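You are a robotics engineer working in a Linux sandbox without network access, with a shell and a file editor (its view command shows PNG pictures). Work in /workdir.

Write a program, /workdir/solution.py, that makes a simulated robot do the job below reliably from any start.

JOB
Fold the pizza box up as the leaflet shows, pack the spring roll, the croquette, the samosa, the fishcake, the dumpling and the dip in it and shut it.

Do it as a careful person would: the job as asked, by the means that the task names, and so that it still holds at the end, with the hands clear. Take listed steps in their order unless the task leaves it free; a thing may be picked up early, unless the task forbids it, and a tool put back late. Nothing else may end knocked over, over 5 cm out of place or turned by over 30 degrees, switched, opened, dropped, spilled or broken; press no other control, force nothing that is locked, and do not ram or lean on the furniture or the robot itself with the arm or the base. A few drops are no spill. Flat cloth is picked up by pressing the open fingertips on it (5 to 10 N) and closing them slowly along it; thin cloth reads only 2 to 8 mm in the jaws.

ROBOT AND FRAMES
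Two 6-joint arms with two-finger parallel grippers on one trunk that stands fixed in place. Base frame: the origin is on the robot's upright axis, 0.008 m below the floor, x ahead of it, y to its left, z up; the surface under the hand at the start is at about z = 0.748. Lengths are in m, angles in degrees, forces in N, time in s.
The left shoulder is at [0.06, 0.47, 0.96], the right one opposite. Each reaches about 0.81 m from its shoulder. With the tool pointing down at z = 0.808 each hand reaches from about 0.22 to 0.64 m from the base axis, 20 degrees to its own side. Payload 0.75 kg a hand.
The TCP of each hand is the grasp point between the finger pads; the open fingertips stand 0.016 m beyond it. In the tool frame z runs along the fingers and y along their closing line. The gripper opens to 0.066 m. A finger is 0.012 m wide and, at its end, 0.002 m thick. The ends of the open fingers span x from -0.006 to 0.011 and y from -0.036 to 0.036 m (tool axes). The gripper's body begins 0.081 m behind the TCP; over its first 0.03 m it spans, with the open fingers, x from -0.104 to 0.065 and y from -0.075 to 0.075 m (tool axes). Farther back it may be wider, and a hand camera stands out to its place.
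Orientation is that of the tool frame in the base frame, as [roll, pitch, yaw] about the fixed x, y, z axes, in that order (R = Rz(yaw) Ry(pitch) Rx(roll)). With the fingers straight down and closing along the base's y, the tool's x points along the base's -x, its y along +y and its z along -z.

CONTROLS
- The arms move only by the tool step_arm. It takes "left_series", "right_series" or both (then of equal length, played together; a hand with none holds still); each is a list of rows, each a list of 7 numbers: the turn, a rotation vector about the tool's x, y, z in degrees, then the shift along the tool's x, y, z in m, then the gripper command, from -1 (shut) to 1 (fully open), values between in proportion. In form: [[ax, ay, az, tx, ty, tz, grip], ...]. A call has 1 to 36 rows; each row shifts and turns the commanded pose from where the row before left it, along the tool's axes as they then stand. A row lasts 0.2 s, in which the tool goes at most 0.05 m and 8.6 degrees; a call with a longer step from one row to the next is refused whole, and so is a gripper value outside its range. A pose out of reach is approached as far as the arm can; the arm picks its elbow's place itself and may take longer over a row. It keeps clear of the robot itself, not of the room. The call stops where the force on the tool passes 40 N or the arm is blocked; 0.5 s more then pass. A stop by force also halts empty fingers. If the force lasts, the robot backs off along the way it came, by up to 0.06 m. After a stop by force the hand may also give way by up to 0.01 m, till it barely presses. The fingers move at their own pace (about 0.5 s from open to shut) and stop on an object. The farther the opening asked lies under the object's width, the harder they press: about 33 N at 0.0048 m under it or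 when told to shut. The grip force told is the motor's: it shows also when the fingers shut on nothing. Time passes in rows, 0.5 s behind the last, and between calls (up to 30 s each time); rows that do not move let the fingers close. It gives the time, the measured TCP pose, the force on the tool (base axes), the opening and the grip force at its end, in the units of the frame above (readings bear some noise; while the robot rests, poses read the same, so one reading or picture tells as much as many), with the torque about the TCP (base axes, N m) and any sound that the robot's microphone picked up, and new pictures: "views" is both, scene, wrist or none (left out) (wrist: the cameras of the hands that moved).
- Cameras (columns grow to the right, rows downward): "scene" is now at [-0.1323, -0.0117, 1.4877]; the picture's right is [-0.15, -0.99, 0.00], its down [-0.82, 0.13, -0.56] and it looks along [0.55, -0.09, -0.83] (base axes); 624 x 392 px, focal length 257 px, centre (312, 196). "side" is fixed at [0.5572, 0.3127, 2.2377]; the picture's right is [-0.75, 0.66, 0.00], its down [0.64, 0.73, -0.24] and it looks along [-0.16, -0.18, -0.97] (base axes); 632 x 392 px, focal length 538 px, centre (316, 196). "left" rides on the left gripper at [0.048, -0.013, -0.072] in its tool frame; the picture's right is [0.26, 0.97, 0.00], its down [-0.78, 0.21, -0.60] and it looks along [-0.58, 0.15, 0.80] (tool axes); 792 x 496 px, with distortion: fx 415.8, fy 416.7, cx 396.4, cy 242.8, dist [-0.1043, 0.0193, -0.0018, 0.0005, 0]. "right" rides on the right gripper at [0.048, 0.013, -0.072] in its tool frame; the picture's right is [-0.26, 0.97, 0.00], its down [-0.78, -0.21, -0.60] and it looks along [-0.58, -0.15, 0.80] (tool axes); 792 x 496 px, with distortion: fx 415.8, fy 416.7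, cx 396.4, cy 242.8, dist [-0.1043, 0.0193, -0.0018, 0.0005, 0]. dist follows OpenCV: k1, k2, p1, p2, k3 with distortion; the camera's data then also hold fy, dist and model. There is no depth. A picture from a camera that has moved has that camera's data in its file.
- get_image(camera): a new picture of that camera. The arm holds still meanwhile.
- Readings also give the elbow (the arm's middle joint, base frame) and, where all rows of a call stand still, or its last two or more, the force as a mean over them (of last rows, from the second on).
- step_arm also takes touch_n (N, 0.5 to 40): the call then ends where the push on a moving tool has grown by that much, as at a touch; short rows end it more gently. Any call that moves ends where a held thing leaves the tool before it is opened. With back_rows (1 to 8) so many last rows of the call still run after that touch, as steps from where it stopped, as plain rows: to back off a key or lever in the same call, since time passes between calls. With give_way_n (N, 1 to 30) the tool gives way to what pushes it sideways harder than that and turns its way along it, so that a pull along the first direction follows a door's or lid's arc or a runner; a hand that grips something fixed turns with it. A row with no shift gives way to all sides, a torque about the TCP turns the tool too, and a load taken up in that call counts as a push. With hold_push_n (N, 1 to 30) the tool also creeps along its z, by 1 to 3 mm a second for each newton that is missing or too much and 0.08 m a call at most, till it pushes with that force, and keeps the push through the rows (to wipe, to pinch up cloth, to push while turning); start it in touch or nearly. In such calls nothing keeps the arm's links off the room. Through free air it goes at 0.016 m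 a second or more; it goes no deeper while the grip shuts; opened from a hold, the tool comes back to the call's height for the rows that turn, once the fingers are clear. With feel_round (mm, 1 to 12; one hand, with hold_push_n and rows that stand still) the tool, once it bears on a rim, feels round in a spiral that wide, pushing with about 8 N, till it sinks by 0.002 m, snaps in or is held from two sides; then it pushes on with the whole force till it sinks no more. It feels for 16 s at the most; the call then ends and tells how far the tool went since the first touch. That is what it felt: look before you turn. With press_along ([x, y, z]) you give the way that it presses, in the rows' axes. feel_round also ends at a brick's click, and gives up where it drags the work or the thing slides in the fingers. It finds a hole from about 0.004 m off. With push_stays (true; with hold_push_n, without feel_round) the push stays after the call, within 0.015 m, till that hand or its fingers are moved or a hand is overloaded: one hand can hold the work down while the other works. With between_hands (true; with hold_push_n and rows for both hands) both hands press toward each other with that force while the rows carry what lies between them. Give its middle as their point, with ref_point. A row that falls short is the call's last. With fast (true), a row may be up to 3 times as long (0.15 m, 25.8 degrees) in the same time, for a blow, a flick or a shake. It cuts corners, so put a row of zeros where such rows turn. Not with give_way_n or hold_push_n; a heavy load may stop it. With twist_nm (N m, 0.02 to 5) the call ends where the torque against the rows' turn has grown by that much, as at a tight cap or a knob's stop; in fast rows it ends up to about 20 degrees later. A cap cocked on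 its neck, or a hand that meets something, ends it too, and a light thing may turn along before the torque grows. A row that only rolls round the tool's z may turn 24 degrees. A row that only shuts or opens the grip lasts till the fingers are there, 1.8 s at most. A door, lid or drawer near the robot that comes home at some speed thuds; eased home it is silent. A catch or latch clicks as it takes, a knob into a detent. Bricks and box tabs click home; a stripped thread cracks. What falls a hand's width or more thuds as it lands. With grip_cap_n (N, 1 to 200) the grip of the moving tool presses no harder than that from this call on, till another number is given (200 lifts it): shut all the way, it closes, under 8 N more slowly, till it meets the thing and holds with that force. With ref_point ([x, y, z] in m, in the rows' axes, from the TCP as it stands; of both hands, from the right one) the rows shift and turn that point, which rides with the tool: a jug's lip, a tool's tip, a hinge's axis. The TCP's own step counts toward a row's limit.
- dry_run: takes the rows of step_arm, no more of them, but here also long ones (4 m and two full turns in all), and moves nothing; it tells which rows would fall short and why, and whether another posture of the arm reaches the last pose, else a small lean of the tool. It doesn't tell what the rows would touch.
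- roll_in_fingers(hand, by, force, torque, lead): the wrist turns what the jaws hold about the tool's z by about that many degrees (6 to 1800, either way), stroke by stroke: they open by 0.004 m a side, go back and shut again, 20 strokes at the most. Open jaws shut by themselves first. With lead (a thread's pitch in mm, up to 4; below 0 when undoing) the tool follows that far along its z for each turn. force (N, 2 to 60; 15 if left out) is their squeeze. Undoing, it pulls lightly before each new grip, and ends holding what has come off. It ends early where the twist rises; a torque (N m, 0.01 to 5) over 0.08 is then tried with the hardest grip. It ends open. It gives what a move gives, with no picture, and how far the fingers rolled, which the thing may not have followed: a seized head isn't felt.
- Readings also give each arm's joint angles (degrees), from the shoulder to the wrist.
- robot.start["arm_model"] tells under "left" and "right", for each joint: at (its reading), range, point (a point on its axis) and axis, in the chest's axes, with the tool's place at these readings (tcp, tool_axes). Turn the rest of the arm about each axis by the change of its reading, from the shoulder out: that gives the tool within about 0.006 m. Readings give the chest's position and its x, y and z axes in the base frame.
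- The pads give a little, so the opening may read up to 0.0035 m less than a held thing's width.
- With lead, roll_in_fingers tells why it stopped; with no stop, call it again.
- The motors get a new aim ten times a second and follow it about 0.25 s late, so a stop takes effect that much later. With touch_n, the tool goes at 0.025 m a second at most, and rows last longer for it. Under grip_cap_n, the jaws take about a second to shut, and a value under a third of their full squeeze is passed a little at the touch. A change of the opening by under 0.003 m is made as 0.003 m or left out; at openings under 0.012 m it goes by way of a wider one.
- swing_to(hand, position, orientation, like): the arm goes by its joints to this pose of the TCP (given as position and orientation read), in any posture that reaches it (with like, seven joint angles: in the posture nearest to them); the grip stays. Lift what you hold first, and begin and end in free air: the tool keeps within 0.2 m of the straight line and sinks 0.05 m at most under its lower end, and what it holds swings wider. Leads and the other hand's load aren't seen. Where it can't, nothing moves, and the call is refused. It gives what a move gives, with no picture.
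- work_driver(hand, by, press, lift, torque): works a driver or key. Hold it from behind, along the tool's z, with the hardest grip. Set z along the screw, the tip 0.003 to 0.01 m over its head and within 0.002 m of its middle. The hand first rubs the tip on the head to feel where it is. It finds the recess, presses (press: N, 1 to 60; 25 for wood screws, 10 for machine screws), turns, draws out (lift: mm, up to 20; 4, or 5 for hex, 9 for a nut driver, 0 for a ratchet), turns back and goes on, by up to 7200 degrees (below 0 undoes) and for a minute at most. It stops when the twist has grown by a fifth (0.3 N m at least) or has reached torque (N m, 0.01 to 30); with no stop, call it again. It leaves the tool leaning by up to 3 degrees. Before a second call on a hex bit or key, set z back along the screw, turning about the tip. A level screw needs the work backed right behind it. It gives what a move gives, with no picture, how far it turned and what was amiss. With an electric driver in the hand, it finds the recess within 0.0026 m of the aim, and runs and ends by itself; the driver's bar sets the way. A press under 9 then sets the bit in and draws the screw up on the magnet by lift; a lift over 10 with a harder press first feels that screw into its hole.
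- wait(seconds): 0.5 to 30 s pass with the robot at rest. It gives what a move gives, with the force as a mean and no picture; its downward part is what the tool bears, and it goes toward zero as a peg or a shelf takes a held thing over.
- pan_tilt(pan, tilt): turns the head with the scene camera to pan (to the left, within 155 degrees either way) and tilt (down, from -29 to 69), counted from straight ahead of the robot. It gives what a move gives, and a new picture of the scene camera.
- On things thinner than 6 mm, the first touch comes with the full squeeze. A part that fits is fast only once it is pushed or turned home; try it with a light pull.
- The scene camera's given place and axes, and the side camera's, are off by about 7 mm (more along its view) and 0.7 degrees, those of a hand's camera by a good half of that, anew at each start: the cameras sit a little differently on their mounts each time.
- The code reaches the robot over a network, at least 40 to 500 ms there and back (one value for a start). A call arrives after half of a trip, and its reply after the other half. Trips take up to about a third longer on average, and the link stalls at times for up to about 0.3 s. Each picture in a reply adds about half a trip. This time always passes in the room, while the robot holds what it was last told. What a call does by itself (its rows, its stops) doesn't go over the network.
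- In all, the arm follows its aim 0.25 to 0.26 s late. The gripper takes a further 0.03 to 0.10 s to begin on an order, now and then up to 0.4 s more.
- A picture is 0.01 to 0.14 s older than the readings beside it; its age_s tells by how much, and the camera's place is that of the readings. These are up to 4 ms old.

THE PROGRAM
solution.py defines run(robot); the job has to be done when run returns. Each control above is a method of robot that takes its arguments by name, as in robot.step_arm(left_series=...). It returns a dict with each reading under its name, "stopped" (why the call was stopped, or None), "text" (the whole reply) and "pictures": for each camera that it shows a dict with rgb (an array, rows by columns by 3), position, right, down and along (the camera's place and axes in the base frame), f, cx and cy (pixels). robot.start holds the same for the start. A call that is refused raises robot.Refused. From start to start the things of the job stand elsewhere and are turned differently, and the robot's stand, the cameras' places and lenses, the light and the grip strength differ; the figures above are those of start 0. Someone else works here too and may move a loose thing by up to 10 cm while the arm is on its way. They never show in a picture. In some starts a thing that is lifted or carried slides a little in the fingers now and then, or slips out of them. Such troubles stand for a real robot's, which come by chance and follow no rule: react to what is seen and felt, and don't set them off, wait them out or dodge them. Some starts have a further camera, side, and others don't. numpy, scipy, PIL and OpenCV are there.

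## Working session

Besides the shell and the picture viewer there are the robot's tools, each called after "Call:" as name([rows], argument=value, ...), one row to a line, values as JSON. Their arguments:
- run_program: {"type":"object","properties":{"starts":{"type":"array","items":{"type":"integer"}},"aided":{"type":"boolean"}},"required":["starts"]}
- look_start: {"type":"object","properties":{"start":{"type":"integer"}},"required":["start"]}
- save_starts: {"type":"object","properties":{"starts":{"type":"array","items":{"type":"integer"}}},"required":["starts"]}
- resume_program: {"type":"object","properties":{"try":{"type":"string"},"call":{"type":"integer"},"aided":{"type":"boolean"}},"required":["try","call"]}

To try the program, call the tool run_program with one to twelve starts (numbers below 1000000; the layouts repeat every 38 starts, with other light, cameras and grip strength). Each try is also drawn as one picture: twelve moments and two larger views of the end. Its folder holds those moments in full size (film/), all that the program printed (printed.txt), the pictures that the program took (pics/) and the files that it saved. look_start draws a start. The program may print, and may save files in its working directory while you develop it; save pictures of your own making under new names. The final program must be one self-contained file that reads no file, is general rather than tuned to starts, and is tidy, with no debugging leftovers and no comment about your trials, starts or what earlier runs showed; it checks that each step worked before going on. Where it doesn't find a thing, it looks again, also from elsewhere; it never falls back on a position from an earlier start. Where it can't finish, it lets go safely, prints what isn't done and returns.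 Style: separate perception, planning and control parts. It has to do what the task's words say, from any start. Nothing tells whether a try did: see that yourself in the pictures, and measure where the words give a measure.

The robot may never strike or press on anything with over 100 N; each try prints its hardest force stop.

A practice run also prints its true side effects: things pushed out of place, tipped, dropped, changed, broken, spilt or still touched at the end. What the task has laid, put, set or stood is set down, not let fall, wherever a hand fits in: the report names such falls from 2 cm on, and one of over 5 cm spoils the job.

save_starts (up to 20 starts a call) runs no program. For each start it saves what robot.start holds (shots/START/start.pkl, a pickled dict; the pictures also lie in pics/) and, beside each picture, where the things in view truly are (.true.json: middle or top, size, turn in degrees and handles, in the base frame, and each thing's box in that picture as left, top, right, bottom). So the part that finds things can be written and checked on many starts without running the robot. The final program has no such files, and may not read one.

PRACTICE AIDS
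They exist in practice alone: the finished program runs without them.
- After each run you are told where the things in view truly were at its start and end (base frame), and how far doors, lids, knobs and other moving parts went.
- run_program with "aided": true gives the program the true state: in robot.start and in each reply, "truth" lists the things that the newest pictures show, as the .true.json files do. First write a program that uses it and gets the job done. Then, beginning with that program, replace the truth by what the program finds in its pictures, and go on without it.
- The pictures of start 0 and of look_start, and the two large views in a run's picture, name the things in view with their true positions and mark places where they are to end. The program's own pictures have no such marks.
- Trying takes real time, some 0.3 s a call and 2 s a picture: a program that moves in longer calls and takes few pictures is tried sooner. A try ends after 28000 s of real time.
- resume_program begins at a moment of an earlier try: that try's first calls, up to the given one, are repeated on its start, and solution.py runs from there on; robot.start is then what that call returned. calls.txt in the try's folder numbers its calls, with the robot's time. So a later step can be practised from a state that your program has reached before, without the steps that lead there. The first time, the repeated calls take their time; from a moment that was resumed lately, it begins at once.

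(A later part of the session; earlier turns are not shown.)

```bash
cd /workdir; cat src/x_quick.py src/z_dev.py
```

```text
HALF=[(0,-0.2127),(0.038,-0.2127),(0.041,-0.2155),(0.072,-0.2155),(0.075,-0.2127),(0.0965,-0.2127),(0.0985,-0.165),(0.1055,-0.162),(0.142,-0.162),(0.1515,-0.142),(0.1515,-0.1032),(0.1529,-0.1032),(0.1529,0.1032),(0.1515,0.1032),(0.1515,0.141),(0.142,0.1605),(0.1055,0.1605),(0.104,0.1645),(0.113,0.1695),(0.122,0.178),(0.132,0.193),(0.141,0.21),(0.141,0.337),(0.098,0.353),(0.098,0.36),(0.093,0.36),(0.083,0.403),(0,0.403)]
MOUNT={s:inverse(TIP)@pose((0.0484,-0.0127*k,-0.0725),axes((-0.5767,0.1527*k,0.8026),np.array((0.2559*k,0.9667,0)))) for s,k in zip(HANDS,(1,-1))}
def proj(c,cam,P):
    Q=(P-cam[:3,3])@cam[:3,:3]; z=np.maximum(Q[...,2],1e-4); x=Q[...,0]/z;y=Q[...,1]/z
    if 'dist' in c:
        k1,k2,p1,p2,k3=c['dist']; r2=np.minimum(x*x+y*y,9); g=1+k1*r2+k2*r2*r2
        x,y=x*g+2*p1*x*y+p2*(r2+2*x*x),y*g+p1*(r2+2*y*y)+2*p2*x*y
    return np.stack([c['f']*x+c['cx'],c.get('fy',c['f'])*y+c['cy']],-1)
def samples():
    H=np.array(HALF); poly=np.vstack([H,H[-2:0:-1]*[-1,1]]);P=[];N=[]
    for a,b in zip(poly,np.roll(poly,-1,0)):
        L=np.linalg.norm(b-a); d=(b-a)/L
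        if L>0.012:
            for s in np.arange(0.004,L-0.003,0.005): P.append([*(a+d*s),0.003]); N.append([d[1],-d[0],0])
    return np.array(P),np.array(N)
def normals(c,cam,P,T,N):
    uv=proj(c,cam,P); n=unit((proj(c,cam,P+1e-4*T)-uv)[:,::-1]*[1,-1]); return uv,n*np.sign(np.sum(n*(proj(c,cam,P+1e-3*N)-uv),1))[:,None]
def fitview(c,cam):
    P,N=samples(); f=cv2.GaussianBlur(c['rgb'].astype(np.float32),(0,0),1.0)+4; ch,lum=np.log(f[...,0]/f[...,2]),f.mean(2)
    dark=cv2.dilate((lum<0.45*np.percentile(lum,70)).astype(np.uint8),np.ones((3,3))); dark=cv2.dilate(cv2.morphologyEx(dark,cv2.MORPH_OPEN,np.ones((11,11))),np.ones((7,7)))
    for rg in (50,40,25,12,6,4):
        uv,n=normals(c,cam,P,np.cross(Z,N),N); s=np.arange(-rg-2,rg+2.1,0.5); G=uv[:,None]+n[:,None]*s[None,:,None]
        v=map_coordinates(ch,[G[...,1],G[...,0]],order=1); bad=map_coordinates(dark,[G[...,1],G[...,0]],order=0,cval=1)>0
        g=v[:,:-8]-v[:,8:]; g[bad[:,:-8]|bad[:,8:]]=0; k=g.argmax(1); ok=(g.max(1)>0.12)&(k>0)&(k<g.shape[1]-1)&(apply(inverse(cam),P)[:,2]>0.03)
        w=np.maximum(g-0.7*g.max(1)[:,None],0)*(abs(np.arange(g.shape[1])-k[:,None])<7); tgt=uv+n*((w*s[4:-4]).sum(1)/(w.sum(1)+1e-9))[:,None]
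        def res(x): return np.r_[np.sum((proj(c,cam@small_pose(x),P[ok])-tgt[ok])*n[ok],1),x[:3]/0.06*rg/8,x[3:]/0.01*rg/8]
        x=least_squares(res,np.zeros(6),loss='cauchy',f_scale=rg/5,x_scale=0.01).x; k=np.where(ok)[0][abs(res(x)[:-6])<2]; cam=cam@small_pose(x)
    return cam,P[k],tgt[k],n[k]
def fitfingers(c,h,gap):
    x0,x1,t,a,b,cc,d=-0.0022,0.0075,0.0024,0.275,0.06,0.294,0.166; E=[]
    for s in(1,-1):
        S=np.array([1,s,1]); o=np.array([-0.0027,gap/2,0])
        for p,q,n in(([x0+.001,0,0],[x1-.001,0,0],6),([x0-a*.002,b*.002,-.002],[x0-a*.03,b*.03,-.03],8),([x1+cc*.002,t+d*.002,-.002],[x1+cc*.025,t+d*.025,-.025],8)):
            P=np.linspace((o+p)*S,(o+q)*S,n); E.append(np.c_[P,np.tile(unit(P[-1]-P[0]),(n,1)),unit(P-(o+[0.002,0.002,-0.015])*S)])
    E=np.vstack(E); lum=cv2.GaussianBlur(c['rgb'].astype(np.float32).mean(2),(0,0),0.8); x=np.zeros(6)
    for rg in(35,20,8,4,3):
        uv,n=normals(c,MOUNT[h]@small_pose(x),E[:,:3],E[:,3:6],E[:,6:]); s=np.arange(-rg-2,rg+2.1,0.5); G=uv[:,None]+n[:,None]*s[None,:,None]; v=map_coordinates(lum,[G[...,1],G[...,0]],order=1)
        g=v[:,8:]-v[:,:-8]; k=(g/(v[:,:-8]+10)).argmax(1); g=g*(abs(np.arange(g.shape[1])-k[:,None])<7); w=np.maximum(g-0.7*g.max(1)[:,None],0); tgt=uv+n*((w*s[4:-4]).sum(1)/(w.sum(1)+1e-9))[:,None]
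        x=least_squares(lambda x:np.r_[np.sum((proj(c,MOUNT[h]@small_pose(x),E[:,:3])-tgt)*n,1),x[:3]/.003,x[3:]/.004],x,loss='soft_l1',f_scale=rg/6,x_scale=0.01).x
    return x,E[:,:3],tgt,n
def calibrate(arms,box,views):
    def B(x): return box@flat_pose(*x[:3],x[3])
    def res(x):
        out=[]
        for h,q,c,P,tgt,n in views:
            y=x[4+12*HANDS.index(h):][:12]; out.append(np.sum((proj(c,inverse(B(x))@forward(h,q+y[:6])@MOUNT[h]@small_pose(y[6:]),P)-tgt)*n,1)/6)
        for h in HANDS:
            y=x[4+12*HANDS.index(h):][:12]; _,P,tgt,n=arms[h].fing
            out+=[np.sum((proj(LOG.start['pictures'][h],MOUNT[h]@small_pose(y[6:]),P)-tgt)*n,1)/3,y/[.8,.6,.8,2.5,2.5,2.5,.005,.005,.005,.004,.004,.004]]
        return np.concatenate(out+[x[:4]/[.001,.001,.001,.3]])
    x=least_squares(res,np.zeros(28),x_scale='jac').x; dbg('cal',x[:4],x[4:16],x[16:],res(x).std()*6)
    for h in HANDS: y=x[4+12*HANDS.index(h):][:12]; a=arms[h]; a.offsets=y[:6]; a.mount=y[6:]
    return B(x)
def tool(p,z,yaw): return pose(p,axes(z,turn(Z,yaw)@-X))
def setup(robot):
    arms={h:Arm(robot,h) for h in HANDS}; b=robot.truth()['pizza box']; box=pose(Z*b['foot_top_z'][0])@truebox(); views=[]
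    for h,a in arms.items(): a.fing=fitfingers(robot.start['pictures'][h],h,0.066); a.mount=a.fing[0]
    arms['right'].move(tool((0.3,-0.35,1.0),-Z,0))
    for h,L in(('left',[((-0.08,0,0.22),(-.3,0,-1),0),((-0.06,0.12,0.12),(-.3,0,-1),0),((-0.02,0.0,0.12),-Z,-90),((0.0,0.05,0.1),-Z,-160),((-0.04,-0.05,0.1),(.5,0,-1),0),((-0.08,0.25,0.25),-Z,0)]),
               ('right',[((-0.06,-0.14,0.22),(-.2,.3,-1),0),((-0.03,-0.12,0.12),(0,.3,-1),50),((0,-0.07,0.09),(0,.8,-1),90),((0.0,-0.09,0.1),(.2,.5,-1),150),((-0.08,-0.25,0.2),-Z,70)])):
        for p,z,yaw in L:
            a=arms[h]; a.move(*[box@tool(p,z,yaw)]*2,shift=0.04,degrees=8); c=robot.get_image(camera=h)['pictures'][h]; cam,*o=fitview(c,inverse(box)@a.tip@MOUNT[h]@small_pose(a.mount)); views.append((h,a.read_joints(),c,*o))
    return arms,calibrate(arms,box,views)
def truebox():
    th=LOG.truth(); M={'front wall':(0,-.1067),'left side':(-.1015,0),'right side':(.1015,0),'back wall':(0,.1066),'wall top':(0,-.1578),'inner wall':(0,-.1644),'lid':(0,.158),'lid flap':(0,.36)}
    M={k:v for k,v in M.items() if k in th and abs(th[k]['pivot'][2]-th['pizza box']['centre'][2])<0.004}
    A=[0j]+[complex(*M[k]) for k in M if k in th];B=[complex(*th['pizza box']['centre'][:2])]+[complex(*th[k]['pivot'][:2]) for k in M if k in th];A=np.array(A);B=np.array(B)
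    a=np.angle(np.sum((B-B.mean())*np.conj(A-A.mean()))+0.004*np.exp(1j*np.radians(th['pizza box']['yaw']))); o=B.mean()-A.mean()*np.exp(1j*a)
    return flat_pose(o.real,o.imag,0,np.degrees(a))
def brief(a,box,*x):
    dbg(a.side[0],*x,(apply(inverse(box),a.aim[:3,3])*1e3).round().astype(int),((a.tip[:3,3]-a.aim[:3,3])@box[:3,:3]*1e3).round().astype(int),'F',np.round(a.reading('wrist_force')).astype(int),'gap %.1f f %.1f'%(a.reading('finger_gap')*1e3,a.reading('finger_force')),tr().split(' t',1)[-1])
def tname(n): return n.replace('near','left').replace('far','right').replace('wing','lid wing')
class W:
    def __init__(s,arms,box): s.arms=arms; s.off=box@inverse(truebox()); s.box=Box(box)
    def look(s,cam='scene'):
        for c in ('scene',cam):
            LOG.get_image(camera=c); t=LOG.truth()
            if c=='scene': s.box.frame=s.off@truebox()@pose(Z*CARD/2)
            for n in PANELS:
                if tname(n) in t: s.box.angles[n]=t[tname(n)]['now']
            pv=[(n,t[tname(n)]['pivot']) for n in('lid','lid flap','near wing','far wing') if tname(n) in t]
            if pv:
                K=('back wall','lid'); x0=np.array([s.box.angles[k] for k in K],float); wt=np.array([1 if k in t else 1e-5 for k in K])
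                x=least_squares(lambda x:np.concatenate([(s.box.folded(dict(zip(K,x))).crease_frame(n,0)[:3,3]-p)[1:] for n,p in pv]+[(x-x0)*wt]),x0+[0,5]).x; s.box.angles.update(zip(K,x.round(1).tolist()))
            if cam=='scene': break
        return s.box
def spin(a,T):
    c=[T,T@pose(rotation=turn(Z,180))]; q=[joints_for(a.side,t) for t in c]
    return 0 if abs(q[0][5])<=abs(q[1][5]) else 180
def goto(a,T,h=0.12,**k):
    z=max(T[2,3],0.745+h); up=a.aim.copy(); up[2,3]=max(z,up[2,3]); a.move(up,**k); U=T.copy(); U[2,3]=z
    while joints_for(a.side,U) is None and U[2,3]>T[2,3]: U[2,3]-=0.01
    q0,q1=a.goal+a.offsets,joints_for(a.side,U); a.follow(np.linspace(q0,q1,int(abs(q1-q0).max()/6)+2)[1:]); a.move(T)
def margin(a,poses):
    m=99
    for T in poses:
        q=joints_for(a.side,T)
        if q is None: return -99
        m=min(m,(q-JOINT_RANGE[:,0]).min(),(JOINT_RANGE[:,1]-q).min(),q[4]-10,q[2]-15)
    return m
def ratchet(w,a,name,along,bm,stop=99):
    wd=PANELS[name].width; gap=lambda:float(a.reading('finger_gap'))
    for cycle in range(7):
        box=w.look(a.side); th=box.angles[name]
        if name=='inner wall': th+=box.angles['wall top']; box=box.folded({'wall top':0,'front wall':0})
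        C=box.crease_frame(name,0)@pose(Y*along); reach=wd*np.cos(np.radians(th))+0.0015*np.sin(np.radians(th)); d=0.062-reach
        if th<20: d=min(d,0.015)
        if th>stop: return
        R0=axes(-Z,Y); R0=R0@turn(Z,spin(a,C@pose(rotation=R0))); e=-X@R0; z0=CARD/2; g0=min(0.066,d+reach+0.005)
        def P(z,b,g): return C@pose((-d,0,z+z0),turn(-Y,b))@pose(X*g/2,R0)
        tips=lambda:apply(inverse(C)@a.tip,[e*gap()/2,-e*gap()/2])[:,2]
        (goto if cycle==0 else Arm.move)(a,P(0.05,-2.5,g0),gap=g0); b0=-6.5 if th<5 else -1; a.move(P(0.012,b0,g0)); a.settle(0.0015)
        if th<5:
            a.move(P(0.004,b0,g0),shift=0.005); a.stay(3,push=-10*Z,at=-e*g0/2); zt=tips()[1]
            a.move(*[P(0,0,g0)]*3,degrees=3,push=-20*Z-5*C[:3,0],at=e*g0/2); z0=tips()[0]; b0=0
            for i in range(4):
                h=tips()[1]-zt
                if 0.0002<h<0.0008: break
                b0-=np.degrees((h-0.0005)/g0); a.move(*[P(0,b0,g0)]*3)
            dbg('level',i,round(b0,1),(np.array([zt,z0,*tips()])*1e3).round(1))
        else: a.move(P(0,b0,g0),shift=0.005); a.stay(3,push=-17*Z,at=e*g0/2)
        a.move(*[P(0,b0,g0-0.005)]*3,gap=g0-0.013,grip_cap_n=18 if th<10 else 10); g1=gap()
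        for b in np.linspace(b0,bm,5)[1:]:
            g=gap(); a.move(P(0,b,g-0.001),degrees=3,at=e*g/2,gap=g-0.007,push=-np.interp(b,[15,30],[20 if th<10 else 17,14])*Z-5*C[:3,0]*(th<10),grip_cap_n=float(np.interp(b,[17,30],[18,14])) if th<10 else 9)
            if gap()<g-0.005: break
        brief(a,C,round(b),round((g0-g1)*1e3,1))
        if gap()<g-0.005 and th>15:
            for i in range(8):
                g=gap(); a.move(P(0,b,max(g-0.01,0)),gap=g-0.012,at=e*g/2,push=-15*Z)
                if gap()>g-0.003 or gap()<0.025: break
            if gap()<0.025:
                a.move(P(0.004,b,gap()),push=0); a.stay(3,gap=0,grip_cap_n=15); brief(a,C,'grip'); a.move(P(0.004,0,0.025)); a.stay(2,gap=0.066); a.move(P(0.07,0,0.066)); return
        a.move(P(0.003,b,gap()+0.002),gap=gap()+0.002,push=0); a.move(P(0.003,b,0.066),gap=0.066)
        a.move(P(0.05,0,0.066))
def overfold(w,a,name,along,top,hold):
    box=w.look(a.side); wd=PANELS[name].width
    G=lambda th,r,R=None:box.crease_frame(name,th)@pose((r,along,0),R0 if R is None else R)
    R0=max(((min(margin(a,[G(t,0.02,R) for t in range(75,top+1,5)]),12)-abs(p)/20,R) for p in(0,20,-20) for R in[turn(Z,p)@axes(-X,Y),turn(Z,p)@axes(-X,-Y)]),key=lambda v:v[0])[1]
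    th=box.angles[name]; C=box.crease_frame(name,90); out=wd*np.cos(np.radians(th))/2; S=lambda r:C@pose((r,along,-out),R0)
    goto(a,S(0.07),gap=0.066); a.move(S(0.008)); a.move(G(90,0.008),gap=0,grip_cap_n=15,shift=0.004); a.stay(5); brief(a,C,'grip')
    a.move(G(125,0.008),degrees=4); a.move(G(80,0.008)); a.stay(2,gap=0.02); r=wd-0.02
    a.move(G(75,r),shift=0.006); a.stay(3,gap=0,grip_cap_n=25); brief(a,C,'regrip')
    a.move(*[G(t,r) for t in np.linspace(75,top,14)]); brief(a,C,'top'); LOG.wait(seconds=hold)
    a.move(*[G(t,r) for t in np.linspace(top,82,10)]); a.stay(2,gap=0.03); a.move(G(90,0.07)); brief(a,C,'done',tr()[:34])
def ear(w,a,name,top,hold):
    box=w.look(a.side); up=np.sign(box.crease_frame(name,0)[2,1]); R0=axes(-up*Y,X); R0=R0@turn(Z,spin(a,box.crease_frame(name,75)@pose(rotation=R0))); par=PANELS[name].parent
    G=lambda th,h,b=box:b.crease_frame(name,th)@pose((0.04,up*h,0),R0)
    goto(a,G(0,0.045),gap=0.03); a.move(G(0,0.005)); a.settle(); a.stay(3,gap=0,grip_cap_n=20); LOG.get_image(camera=a.side); brief(a,box.frame,'grip')
    b=box.folded({par:88}); a.move(*[G(t,0.005,b) for t in np.linspace(0,top,28)],degrees=8); brief(a,box.frame,'top',tr()); LOG.wait(seconds=hold)
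    a.move(*[G(t,0.005,b) for t in np.linspace(top,82,10)],degrees=8); a.stay(2,gap=0.03); a.move(G(82,0.045)); brief(a,box.frame,'done',tr())
def carry(w,a,name,along,x,y,yaw):
    box=w.look(a.side); R0=axes(-X,Y); R0=R0@turn(Z,spin(a,box.crease_frame(name,90)@pose(Y*along,R0)))
    G=lambda b,r:b.crease_frame(name,87)@pose((r,along,0),R0)
    goto(a,G(box,0.07),gap=0.04); a.move(G(box,0.015)); a.settle(); a.stay(4,gap=0,grip_cap_n=20); new=box.placed(flat_pose(x,y,box.frame[2,3],yaw))
    a.move(*[G(box.placed(f),0.015) for f in between(box.frame,new.frame,0.01,2)]); a.stay(2,gap=0.04); a.move(G(new,0.07)); dbg(tr())

def front(w,t=40,xr=-0.065,xl=0.07):
    L,R=w.arms['left'],w.arms['right']; box=w.look('left'); B=box.frame
    goto(L,B@tool((0,0.04,0.012),-Z,90),gap=0.066); L.move(B@tool((0,0.04,0.001),-Z,90),shift=0.004); L.stay(3,push=-10*Z,at=(0,0,0)); box=w.look('left'); B=box.frame
    Rt=turn(X,t)@axes(-Z,-X); up=turn(X,t)@Y
    def U(p,g=0): return B@pose(np.array(p)-up*g/2,Rt)
    def on(f,a,b,s,o=0.002): p=apply(inverse(B)@box.folded({'front wall':f,'wall top':a}).crease_frame('inner wall',b),(s,0,-o)); p[0]=xr; return p
    a0=np.array([box.angles[k] for k in('front wall','wall top','inner wall')]); e=on(*a0,0.05); dbg('edge',e,joints_for('right',U(e)),joints_for('right',U(on(90,70,65,0.022),0.04)))
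    goto(R,U((xr,e[1]-0.012,0.03)),gap=0,grip_cap_n=10); R.move(U((xr,e[1]-0.012,0.003))); R.settle(); R.move(U((xr,e[1]+0.006,0.003)),shift=0.004); brief(R,B,'under',tr())
    P=lambda u,h,g:U((xr,-0.1067+u/1e3,h/1e3),g/1e3)
    R.move(P(-85,22,0),P(-68,43,0),P(-43,63,0),shift=0.008); R.move(P(-43,63,50),gap=0.05,shift=0.012)
    for u,h in((-12,72),(15,68),(35,63),(36,53)):
        R.move(P(u,h,50),shift=0.006); w.look('right'); brief(R,B,u,h)
    R.settle(0.003); w.look('right'); brief(R,B,u,h)
    checkpoint('over',w)
def home(w,xl=0.07):
    L,R=w.arms['left'],w.arms['right']; B=w.box.frame
    P=lambda g,h:B@tool((xl,-0.1067-0.002+g/2e3,h/1e3),-Z,0)
    L.stay(2,push=0); goto(L,P(43,85),gap=0.055); w.look('left'); L.move(P(43,52),shift=0.008)
    for g,h in ((43,50),(40,36),(35,25),(31,14),(29,7),(22,7),(12,7),(12,7)):
        L.move(*[P(g,h)]*3,gap=(g if g>12 else 0)/1e3,grip_cap_n=200 if h<10 else 15,push=-5*Z*(h>20)); w.look('left'); brief(L,B,g,h,tr()[:30])
    R.move(R.aim@pose(-Z*0.06),gap=0.05); L.stay(2,gap=0.04,push=0); L.move(L.aim@pose(-Z*0.08)); w.look('left'); dbg(tr())
def seat(w):
    L=w.arms['left']; B=w.look('left').frame; P=lambda h:B@tool((0,-0.1067+0.004,h),-Z,90)
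    goto(L,P(0.065),gap=0.04); L.settle(); L.move(P(0.054))
    for f in (4,8,14,20): L.stay(3,push=-f*Z,at=(0,0,0)); w.look('left'); brief(L,B,f)
    L.stay(2,push=0); L.move(P(0.12)); w.look('left'); dbg(tr())

def hold_tray(w,f=15):
    R=w.arms['right']; B=w.look('left').frame; Q=lambda h:B@pose((0,-0.1067+0.004,h),turn(X,45)@axes(-Z,-X)); goto(R,Q(0.065),gap=0); R.settle(); R.move(Q(0.054)); R.stay(3,push=-f*Z,at=(0,0,0))
def raise_lid(w,top):
    L=w.arms['left']; box=w.look('left'); B=box.frame; Rt=turn(X,-40)@axes(-Z,-X); Rt=Rt@turn(Z,spin(L,B@pose((0,0.4,0.02),Rt))); U=lambda y,z:B@pose((0,y,z),Rt)
    goto(L,U(0.415,0.03),gap=0,grip_cap_n=10); L.move(U(0.415,0.004)); L.settle(); L.move(U(0.39,0.004),shift=0.004)
    def on(t,s): return B@pose(apply(inverse(B)@box.folded({'back wall':min(t,90)}).crease_frame('lid',max(t-90,0)),(s,0,-0.002)),Rt)
    for t0,t1 in((2,30),(30,90),(90,top)):
        L.move(*[on(t,np.interp(t,[2,20,60],[0.23,0.19,0.15])) for t in np.linspace(t0,t1,10)]); w.look('left'); brief(L,B,t1)
    L.move(*[on(t,0.15) for t in np.linspace(top,25,14)]); L.move(on(25,0.3)); w.look('left'); brief(L,B)
def wing(w,name,top,holds):
    a=w.arms['left']; box=w.look(a.side); up=np.sign(box.crease_frame(name,0)[2,1]); z=-up*Y*np.cos(.35)-X*np.sin(.35)
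    G=lambda th,h,R=None:box.crease_frame(name,th)@pose((0.031,up*0.053,0),R0 if R is None else R)@pose(-Z*h)
    c=[(margin(a,[G(t,0,R) for t in range(0,top+1,10)]),R) for R in(axes(z,X),axes(z,-X))]; dbg([m for m,_ in c]); R0=max(c,key=lambda v:v[0])[1]
    goto(a,G(0,0.05),h=0.36,gap=0.04); a.move(G(0,0)); a.settle(); a.stay(4,gap=0,grip_cap_n=25); LOG.get_image(camera=a.side); brief(a,box.frame,'grip')
    for hold in holds:
        a.move(*[G(t,0) for t in np.linspace(box.angles[name],top,24)],degrees=8); LOG.get_image(camera=a.side); brief(a,box.frame,'top',tr()[:34])
        for i in range(0,hold,30): LOG.wait(seconds=min(30,hold-i))
        a.move(*[G(t,0) for t in np.linspace(top,85,10)],degrees=8); a.stay(3,gap=0.035); box=w.look('left'); brief(a,box.frame,'rest',hold)
        if hold!=holds[-1]: a.stay(4,gap=0)
    a.move(G(85,0.06))
def lift_lid(w,top,hold):
    a=w.arms['left']; box=w.look('left'); B=box.frame; R0=axes(-X,Y); R0=R0@turn(Z,spin(a,box.crease_frame('lid flap',90)@pose(rotation=R0)))
    def G(t,f,r=0.02): return box.folded({'back wall':min(t,88),'lid':max(t-88,0)}).crease_frame('lid flap',f)@pose((r,0,0),R0)
    goto(a,G(0,55,0.07),gap=0.03); a.move(G(0,55,0.025)); a.settle(); a.stay(4,gap=0,grip_cap_n=25); brief(a,B,'grip')
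    fl=lambda t:np.interp(t,[0,35,90,135],[55,55,0,-15])
    for t0,t1 in((0,30),(30,88),(88,top)):
        a.move(*[G(t,fl(t),0.025) for t in np.linspace(t0,t1,12)]); w.look('left'); brief(a,B,t1,tr()[:36],a.read_joints())
    LOG.wait(seconds=hold)
    a.move(*[G(t,10,0.025) for t in np.linspace(top-20,75,10)]); a.stay(3,gap=0.05); a.move(G(75,10,0.08)); w.look('left'); brief(a,B,tr()[:36])
def hold_side(w,f=12,p=35,y=-0.01):
    R=w.arms['right']; B=w.look('left').frame; Rt=turn(X,p)@axes(-Z,Y); Q=lambda h:B@pose((-0.102,y,0.03),Rt)@pose(-Z*h); dbg(joints_for('right',Q(0)))
    goto(R,Q(0.06),gap=0.04); R.move(Q(0)); R.settle(); R.stay(4,gap=0,grip_cap_n=200); R.stay(3,push=-f*Z,at=(0,0,0)); brief(R,B,'hold')
def ear2(w,a,name,top,holds):
    box=w.look(a.side); up=np.sign(box.crease_frame(name,0)[2,1]); R0=axes(-up*Y,X); R0=R0@turn(Z,spin(a,box.crease_frame(name,120)@pose(rotation=R0)))
    G=lambda th,h:box.crease_frame(name,th)@pose((0.04,up*h,0),R0); t0=box.angles[name]
    goto(a,G(t0,0.045),gap=0.03); a.move(G(t0,0.005)); a.settle()
    for hold in holds:
        a.stay(3,gap=0,grip_cap_n=20); a.move(*[G(t,0.005) for t in np.linspace(t0,top,14)],degrees=8); LOG.get_image(camera=a.side); brief(a,box.frame,'top',tr()[:34],a.reading('moment'))
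        for i in range(0,hold,30): LOG.wait(seconds=min(30,hold-i))
        t0=85; a.move(*[G(t,0.005) for t in np.linspace(top,t0,10)],degrees=8); a.stay(3,gap=0.04); LOG.get_image(camera=a.side); brief(a,box.frame,'rest',hold)
    a.move(G(t0,0.045))
def twist(w,a,name,r,h,top,hold,end,pitches=(0,),high=0.12):
    box=w.look(a.side); up=np.sign(box.crease_frame(name,0)[2,1]); t0=box.angles[name]
    G=lambda th,o=0,R=None:box.crease_frame(name,th)@pose((r,up*h,0),R0 if R is None else R)@pose(-Z*o)
    c=[(min(margin(a,[G(t,0,R) for t in np.linspace(t0,top,12)]+[G(t0,0.04,R)]),8)-i/10,R,p) for i,p in enumerate(pitches) for z in[turn(Z,-up*p)@(-up*Y)] for R in(axes(z,X),axes(z,-X))]; m,R0,p=max(c,key=lambda v:v[0]); dbg(name,m,p)
    goto(a,G(t0,0.04),h=high,gap=0.04); a.move(G(t0)); a.settle(); a.stay(6,gap=0,grip_cap_n=25); brief(a,box.frame,'grip')
    a.move(*[G(t) for t in np.linspace(t0,top,22)],degrees=8); LOG.wait(seconds=hold); w.look('left'); brief(a,box.frame,'top',tr()[:34])
    a.move(*[G(t) for t in np.linspace(top,end,9)],degrees=8); a.stay(3,gap=0.03); a.move(G(end,0.045)); w.look('left'); dbg({k:v for k,v in w.box.angles.items() if k in(name,'lid','back wall','lid flap')})
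def lidstate(w):
    b=w.look('left'); dbg({k:float(v) for k,v in b.angles.items() if k in('near wing','far wing','lid','back wall','lid flap')},[k for k in LOG.truth() if 'lid' in k or 'back wall' in k]); return b

# ---- development harness ----
import pickle, builtins, time, traceback, base64, zlib
np.set_printoptions(precision=4, suppress=True, linewidth=200)
class Log:
    def __init__(s,robot):
        s.robot=robot; s.log=[]; s.start=robot.start; s.Refused=robot.Refused; s.add('start',{},robot.start)
    def add(s,n,k,r):
        s.log.append((n,k,{a:(b if a!='pictures' else {c:{x:y for x,y in p.items() if x!='rgb'} for c,p in b.items()}) for a,b in r.items()}))
        for c,p in r.get('pictures',{}).items(): cv2.imwrite('c%04d_%s.jpg'%(s.n(),c),p['rgb'][...,::-1],[cv2.IMWRITE_JPEG_QUALITY,97,cv2.IMWRITE_JPEG_SAMPLING_FACTOR,cv2.IMWRITE_JPEG_SAMPLING_FACTOR_444])
        if r.get('stopped'): dbg('STOPPED',r['stopped'])
        for a in r:
            if a not in s.start and not any(w in a for w in('joints allow','mean force','taken','would fall','stops so far','stopped in')): dbg('NOTE',a,r[a])
    def n(s): return len(s.log)-1+CALL0
    def truth(s): return {t['name'].replace('pizza box ',''):t for t in s.log[-1][2].get('truth',[])}
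    def __getattr__(s,n):
        def f(**k):
            r=getattr(s.robot,n)(**k); s.add(n,k,r); return r
        return f
    def __reduce__(s): return (_thelog,())
def _thelog(): return LOG
OUT=None
def dbg(*a):
    builtins.print('[%d]'%LOG.n() if LOG else '',*a,file=OUT,flush=True)
def tr():
    t=LOG.truth(); b=t.get('pizza box')
    return (f"box {b['centre']} y{b['yaw']} t{b['tilt']} " if b else '')+' '.join(''.join(w[0] for w in k.split())+'=%g'%v['now'] for k,v in t.items() if 'now' in v and abs(v['now'])>1.5)
class _P(pickle.Pickler):
    def persistent_id(s,o):
        if o is LOG: return 'LOG'
        if isinstance(o,type) and globals().get(o.__name__) is o and o.__module__==Log.__module__: return o.__name__
class _U(pickle.Unpickler):
    def persistent_load(s,i): return globals()[i]
def dump(name,state):
    with open(name,'wb') as f: _P(f).dump(state)
def checkpoint(name,state):
    dump('ck_%s.pkl'%name,(LOG.n(),state)); dbg('CHECKPOINT',name,tr())
LOG=None; CALL0=0
def run(robot):
    global LOG,OUT,CALL0
    OUT=open('out.txt','w'); LOG=Log(robot); state=None
    if RESUME: CALL0,state=_U(open(RESUME,'rb')).load()
    try: main(LOG,state)
    except Exception as e: dbg('EXC',[(f.name,f.lineno) for f in traceback.extract_tb(e.__traceback__)][1:],repr(e))
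    finally: pickle.dump(LOG.log,open('log.pkl','wb'))
```

```bash
cd /workdir; for f in e24 e30 e32 e33 e34; do echo "## $f"; cat dev/$f.py; done; cat dev/lay.py dev/camlib.py calls.py mont.py
```

```text
## e24
def main(robot,w):
    a=L=w.arms['left']; R=w.arms['right']; B=w.look('left').frame; P=lambda h:B@tool((0.07,-0.1067+0.0033,h),-Z,0)
    goto(L,P(0.07),gap=0.03); L.move(P(0.006)); L.settle(); L.stay(8,gap=0,grip_cap_n=200)
    Q=lambda h:B@pose((-0.065,-0.1067+0.005,h),turn(X,40)@axes(-Z,-X)); goto(R,Q(0.065),gap=0); R.settle(); R.move(Q(0.054))
    for f,c in ((5,6),(10,6),(15,6),(20,6),(20,0),(25,0)): L.stay(5,grip_cap_n=c or 5,gap=0 if c else 0.02); R.stay(3,push=-f*Z,at=(0,0,0)); w.look('right'); brief(R,B,f,c)
    R.stay(2,push=0); R.move(Q(0.07)@pose(-Z*0.1)); L.stay(3,gap=0.03); L.move(P(0.08)); goto(R,tool((0.3,-0.3,1.0),-Z,0))
    carry(w,L,'near side',0.0,0.39,0.12,8); checkpoint('seat',w)
    for n,al in(('far wing',0.0),('near wing',0.0),('lid flap',0.0)):
        ratchet(w,L,n,al,35); overfold(w,L,n,al,140,5); checkpoint(n.replace(' ',''),w)
## e30
def twist(w,a,name,r,h,top,hold,end,pitches=(0,),high=0.12):
    box=w.look(a.side); up=np.sign(box.crease_frame(name,0)[2,1]); t0=box.angles[name]
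    G=lambda th,o=0,R=None:box.crease_frame(name,th)@pose((r,up*h,0),R0 if R is None else R)@pose(-Z*o)
    c=[(min(margin(a,[G(t,0,R) for t in np.linspace(t0,top,12)]+[G(t0,0.04,R)]),8)-i/10,R,p) for i,p in enumerate(pitches) for z in[turn(Z,-up*p)@(-up*Y)] for R in(axes(z,X),axes(z,-X))]; m,R0,p=max(c,key=lambda v:v[0]); dbg(name,m,p)
    goto(a,G(t0,0.04),h=high,gap=0.04); a.move(G(t0)); a.settle(); a.stay(6,gap=0,grip_cap_n=25); brief(a,box.frame,'grip')
    a.move(*[G(t) for t in np.linspace(t0,top,22)],degrees=8); LOG.wait(seconds=hold); w.look('left'); brief(a,box.frame,'top',tr()[:34])
    a.move(*[G(t) for t in np.linspace(top,end,9)],degrees=8); a.stay(3,gap=0.03); a.move(G(end,0.045)); w.look('left'); dbg({k:v for k,v in w.box.angles.items() if k in(name,'lid','back wall','lid flap')})
def main(robot,w):
    a=L=w.arms['left']; R=w.arms['right']; R.stay(2,push=0); R.move(R.aim@pose(-Z*0.05)); hold_side(w,y=-0.05,f=15)
    for n in('near back ear','far back ear'): twist(w,L,n,0.04,0.005,160,20,93)
    checkpoint('ears',w)
    box=w.look('left'); B=box.frame.copy(); R0=axes(-X,Y); R0=R0@turn(Z,spin(a,box.crease_frame('lid flap',90)@pose(rotation=R0)))
    def G(t,f,r=0.025): return Box(B).folded({'back wall':t}).crease_frame('lid flap',f)@pose((r,0,0),R0)
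    goto(a,G(0,55,0.07),gap=0.03); a.move(G(0,55)); a.settle(); a.stay(4,gap=0,grip_cap_n=25); brief(a,B,'grip')
    fl=lambda t:np.interp(t,[0,20,75,90],[55,55,0,0])
    for t0,t1 in((0,15),(15,30),(30,55),(55,88)):
        a.move(*[G(t,fl(t)) for t in np.linspace(t0,t1,8)],push=B[:3,:3]@turn(X,t1)@Y*4,at=(0,0,0)); w.look('left'); brief(a,B,t1,tr()[:36],w.box.angles['back wall'])
    a.move(*[G(t,0) for t in np.linspace(88,50,10)],push=0); a.stay(3,gap=0.06); a.move(G(50,0,0.09)); w.look('left'); brief(a,B,tr()[:36],w.box.angles); checkpoint('up',w)
    for n in('far wing','near wing'): twist(w,L,n,0.031,0.053,155,30,93,(20,10,0,-10,30),0.33)
    checkpoint('wings',w)
## e32
def lidstate(w):
    b=w.look('left'); dbg({k:float(v) for k,v in b.angles.items() if k in('near wing','far wing','lid','back wall','lid flap')},[k for k in LOG.truth() if 'lid' in k or 'back wall' in k]); return b
def main(robot,w):
    a=L=w.arms['left']; R=w.arms['right']
    box=w.look('left'); B=box.frame.copy(); R0=axes(-X,Y); R0=R0@turn(Z,spin(a,box.crease_frame('lid flap',90)@pose(rotation=R0)))
    def G(t,f,r=0.025): return Box(B).folded({'back wall':t}).crease_frame('lid flap',f)@pose((r,0,0),R0)
    goto(a,G(0,55,0.07),gap=0.03); a.move(G(0,55)); a.settle(); a.stay(4,gap=0,grip_cap_n=25); brief(a,B,'grip')
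    fl=lambda t:np.interp(t,[0,20,75,90],[55,55,0,0])
    for t0,t1 in((0,15),(15,40),(40,86)):
        a.move(*[G(t,fl(t)) for t in np.linspace(t0,t1,8)],push=B[:3,:3]@turn(X,t1)@Y*3*(t1<50),at=(0,0,0))
    Rt=G(90,0)[:3,:3]; a.stay(2,gap=0.012); a.move(G(86,4,-0.025))
    P=lambda l,s:pose(apply(Box(B).folded({'back wall':88}).crease_frame('lid',l),(s,0,-0.002))-B[:3,1]*0.033,Rt)
    a.move(P(0,0.177),gap=0.066,shift=0.01); a.move(*[P(l,np.interp(l,[0,60],[0.177,0.19])) for l in np.linspace(0,75,16)]); LOG.wait(seconds=30); lidstate(w); brief(a,B)
    a.move(*[P(l,0.19) for l in np.linspace(75,10,12)]); a.move(P(0,0.19)@pose(-Z*0.09)); lidstate(w); checkpoint('up',w)
    for n in('far wing','near wing'): twist(w,L,n,0.034,0.055,160,30,93,(15,10,5,0,-10),0.33); lidstate(w)
    checkpoint('wings',w)
## e33
def main(robot,w):
    a=L=w.arms['left']; R=w.arms['right']; lidstate(w)
    for n in('far wing','near wing'): twist(w,L,n,0.034,0.055,160,30,93,(15,10,5,0,-10),0.30); lidstate(w)
    checkpoint('wings',w)
    box=w.look('left'); box=Box(box.frame.copy(),box.angles); b0,l0,f0=[box.angles[k] for k in('back wall','lid','lid flap')]; R0=axes(-X,Y); R0=R0@turn(Z,spin(a,box.crease_frame('lid flap',f0)@pose(rotation=R0)))
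    def G(s,f,r=0.025): return box.folded({'back wall':b0+(3-b0)*s,'lid':l0+(25-l0)*s}).crease_frame('lid flap',f)@pose((r,0,0),R0)@pose(X*0.02)
    goto(a,G(0,f0,0.06),h=0.3,gap=0.04); a.move(G(0,f0)); a.settle(); a.stay(6,gap=0,grip_cap_n=25); brief(a,box.frame,'grip')
    a.move(*[G(s,f0+(90-f0)*s) for s in np.linspace(0,1,10)],*[G(1,f) for f in np.linspace(90,142,10)]); LOG.wait(seconds=30); lidstate(w); brief(a,box.frame,'top')
    a.move(*[G(1,f) for f in np.linspace(142,90,8)],*[G(s,88) for s in np.linspace(1,0.4,6)]); a.stay(3,gap=0.05); a.move(G(0.4,88,0.09)); lidstate(w); checkpoint('flap',w)
## e34
def main(robot,w):
    a=L=w.arms['left']; R=w.arms['right']; R.stay(2,push=0); R.stay(3,gap=0.03); R.move(R.aim@pose(-Z*0.08))
    box=lidstate(w); B=box.frame.copy()
    Q=lambda y,h:B@pose((0,y,h),turn(X,50)@axes(-Z,-X)); R.move(Q(-0.125,0.09),gap=0); R.move(Q(-0.122,0.042)); R.settle(); R.move(Q(-0.113,0.042)); B=w.look('right').frame.copy(); brief(R,B)
    def P(y,z,lean=60): return B@pose((0,y,z),turn(X,-lean)@axes(-Z,-X))
    def on(al,be,s,lean): return P(*apply(Box(np.eye(4)).folded({'back wall':al}).crease_frame('lid',be),(s,0,-0.003))[1:],lean)
    c=apply(inverse(B)@box.crease_frame('lid',box.angles['lid']),(0.202,0,0))
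    b0,l0=box.angles['back wall'],box.angles['lid']; goto(a,P(c[1]+0.03,c[2]-0.05),h=0.3,gap=0); a.move(on(b0,l0-8,0.16,60)); a.move(*[on(b0+(42-b0)*s,l0+(62-l0)*s,0.16,60) for s in np.linspace(0,1,12)]); lidstate(w)
    a.move(P(0.29,0.16),P(0.29,0.03,48),P(0.24,0.017,48)); a.settle(); lidstate(w)
    for y,z in((0.17,0.013),(0.15,0.014),(0.136,0.023),(0.122,0.032),(0.11,0.036)): a.move(P(y,z,48),shift=0.006)
    R.stay(2,push=B[:3,1]*3,at=(0,0,0)); a.stay(3,push=-B[:3,1]*5,at=(0,0,0)); LOG.wait(seconds=20); B=lidstate(w).frame.copy(); brief(a,B,'push',tr()[:36])
    if w.box.angles['back wall']<75: return
    a.move(P(0.16,0.035,50),push=0,shift=0.006); lidstate(w)
    U=lambda al,be,l,g:on(al,be,0.013,l)@pose(Y*g/2)
    a.move(U(40,30,62,0.03)@pose(-Z*0.01),gap=0.03)
    for al in(45,55,65,75,85): a.move(U(al,45,66,0.03),shift=0.004)
    O=lambda l,g:P(0.11,0.036,l)@pose(-Y*g/2)
    a.move(*[O(66,0.03)]*3,push=-B[:3,1]*4,at=(0,0.015,0)); lidstate(w)
    if w.box.angles['back wall']<75: return
    for g in np.linspace(0.03,0.066,4)[1:]: a.move(O(66,g),gap=g,at=(0,g/2,0))
    lidstate(w); a.move(O(36,0.066),degrees=2); lidstate(w); brief(a,B,'rolled',tr()[:36])
    a.move(O(33,0.066),degrees=1,push=0); R.stay(2,push=0); lidstate(w); checkpoint('ajar',w)
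    R.move(Q(-0.12,0.045),Q(-0.12,0.086)); R.settle(); lidstate(w); R.move(Q(-0.086,0.086),shift=0.004); w.look('right'); brief(R,B,'tuck',tr()[:36])
    for l,y,z in((30,-0.087,0.076),(27,-0.088,0.067),(24,-0.089,0.059)):
        a.move(O(l,0.066),degrees=1); R.move(Q(y,z),shift=0.004); w.look('right'); lidstate(w)
    a.move(O(22,0.066),degrees=1); lidstate(w); R.move(Q(-0.115,0.07),Q(-0.11,0.1),Q(-0.075,0.1)); w.look('right'); lidstate(w)
    for i,hold in enumerate((1,30,30)):
        R.move(Q(-0.08,0.056),shift=0.005); R.stay(3,push=-6*Z,at=(0,0,0)); LOG.wait(seconds=hold); lidstate(w); brief(R,B)
        if i==0: a.move(O(22,0.066)@pose(-Z*0.1))
        R.stay(2,push=0); R.move(Q(-0.1,0.12),shift=0.005); w.look('right'); lidstate(w)
    LOG.wait(seconds=30); lidstate(w); checkpoint('shut',w)
import pickle,json,glob
exec(open('/workdir/src/a_geom.py').read())
exec(open('/workdir/src/x_quick.py').readline())
def things(s):
    T={}
    for f in glob.glob(f'/workdir/shots/{s}/pics/*.true.json'):
        for t in json.load(open(f))['things']: T[t['name']]=t
    return T
if __name__=='__main__':
    ims=[]
    for s in range(38):
        T=things(s); im=np.full((200,300,3),255,np.uint8)
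        px=lambda P:np.int32(np.c_[170-np.array(P)[:,1]*220,210-np.array(P)[:,0]*220]*16)
        def rect(t,c):
            a,b=t['size'][0]/2,t['size'][1]/2; cv2.polylines(im,[px(apply(flat_pose(*t['centre'],t['yaw']),[[a,b,0],[-a,b,0],[-a,-b,0],[a,-b,0]]))],True,c,1,16,4)
        H=np.array(HALF); poly=np.vstack([H,H[-2:0:-1]*[-1,1]]); b=T['pizza box']
        cv2.fillPoly(im,[px(apply(flat_pose(*b['centre'],b['yaw']),np.c_[poly,0*poly[:,0]]))],(120,180,230),16,4); rect(b,(0,0,0))
        for k,t in T.items():
            if 'size' in t and 'centre' in t and k!='pizza box': rect(t,(200,0,0))
        cv2.polylines(im,[px([[0.18,-1],[0.18,1]])],False,(0,0,255),1,16,4)
        for h in HANDS: cv2.circle(im,tuple(map(int,px([SHOULDER[h]])[0])),int(0.59*220*16),(0,160,0),1,16,4)
        cv2.putText(im,str(s),(3,15),0,0.5,(0,0,0)); im[0]=0; im[:,0]=0; ims.append(im)
        r=pickle.load(open(f'/workdir/shots/{s}/start.pkl','rb'))
        o=np.abs([r[h+'_orientation'] for h in HANDS])
        if np.abs(o-[180,0,180]).max()>2: print(s,o)
    ims+=[ims[0]*0]*2
    cv2.imwrite('/tmp/m.png',np.vstack([np.hstack(ims[i:i+5]) for i in range(0,40,5)]))
import json,numpy as np,cv2
from PIL import Image
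def load(path):
    c=json.load(open(path+'.json')); c['rgb']=np.array(Image.open(path+'.png').convert('RGB')); return c
def camR(c): return np.column_stack([c['right'],c['down'],c['along']])
def proj(c,P,R=None,t=None):
    R=camR(c) if R is None else R; t=np.array(c['position']) if t is None else t
    Q=(P-t)@R; z=np.maximum(Q[...,2],1e-4); x=Q[...,0]/z;y=Q[...,1]/z
    if 'dist' in c:
        k1,k2,p1,p2,k3=c['dist']; r2=np.minimum(x*x+y*y,9); g=1+k1*r2+k2*r2*r2
        x,y=x*g+2*p1*x*y+p2*(r2+2*x*x),y*g+p1*(r2+2*y*y)+2*p2*x*y
    return np.stack([c['f']*x+c['cx'],c.get('fy',c['f'])*y+c['cy']],-1)
def ortho(c,origin,yaw,xs,ys,R=None,t=None):
    X,Y=np.meshgrid(xs,ys,indexing='ij'); a=np.radians(yaw)
    P=np.stack([origin[0]+X*np.cos(a)-Y*np.sin(a),origin[1]+X*np.sin(a)+Y*np.cos(a),X*0+origin[2]],-1)
    uv=proj(c,P,R,t).astype(np.float32)
    return cv2.remap(c['rgb'],uv[...,0],uv[...,1],cv2.INTER_CUBIC)
import pickle,sys,glob,numpy as np
np.set_printoptions(precision=1,suppress=True,linewidth=200)
d=sys.argv[1] if len(sys.argv)>1 and sys.argv[1]!='-' else sorted(glob.glob('runs/*'))[-1]
L=pickle.load(open(d+'/log.pkl','rb')); a=int(sys.argv[2]) if len(sys.argv)>2 else -12; b=int(sys.argv[3]) if len(sys.argv)>3 else None
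for i,(n,k,r) in list(enumerate(L))[a:b]:
    if n!='step_arm': print(i,n,k); continue
    for h in('left','right'):
        if h+'_series' in k:
            R=np.array(k[h+'_series']); print(i,h[0],len(R),'p',(np.array(r[h+'_position'])*1e3).round().astype(int),'o',np.array(r[h+'_orientation']).round().astype(int),'F',np.array(r[h+'_wrist_force']).round().astype(int),'g%.1f/%.1f f%.1f'%(r[h+'_finger_gap']*1e3,(R[-1,6]+1)*33,r[h+'_finger_force']),'q',np.delete(np.array(r[h+'_joint angles']),2).round().astype(int),(r['stopped'] or '')[:60])
import sys
from PIL import Image, ImageDraw
def mont(files,out,cols=3,scale=1.0,labels=None):
    ims=[Image.open(f).convert('RGB') if isinstance(f,str) else f for f in files]
    w=int(max(i.width for i in ims)*scale); h=int(max(i.height for i in ims)*scale)
    rows=(len(ims)+cols-1)//cols
    W=Image.new('RGB',(w*cols,h*rows)); d=ImageDraw.Draw(W)
    for i,im in enumerate(ims):
        if scale!=1: im=im.resize((int(im.width*scale),int(im.height*scale)),Image.LANCZOS)
        W.paste(im,((i%cols)*w,(i//cols)*h))
        l=labels[i] if labels else (files[i] if isinstance(files[i],str) else str(i))
        d.text(((i%cols)*w+3,(i//cols)*h+3),l[-40:],fill=(255,255,0))
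    W.save(out)
if __name__=='__main__':
    mont(sys.argv[4:],sys.argv[1],int(sys.argv[2]),float(sys.argv[3]))
```

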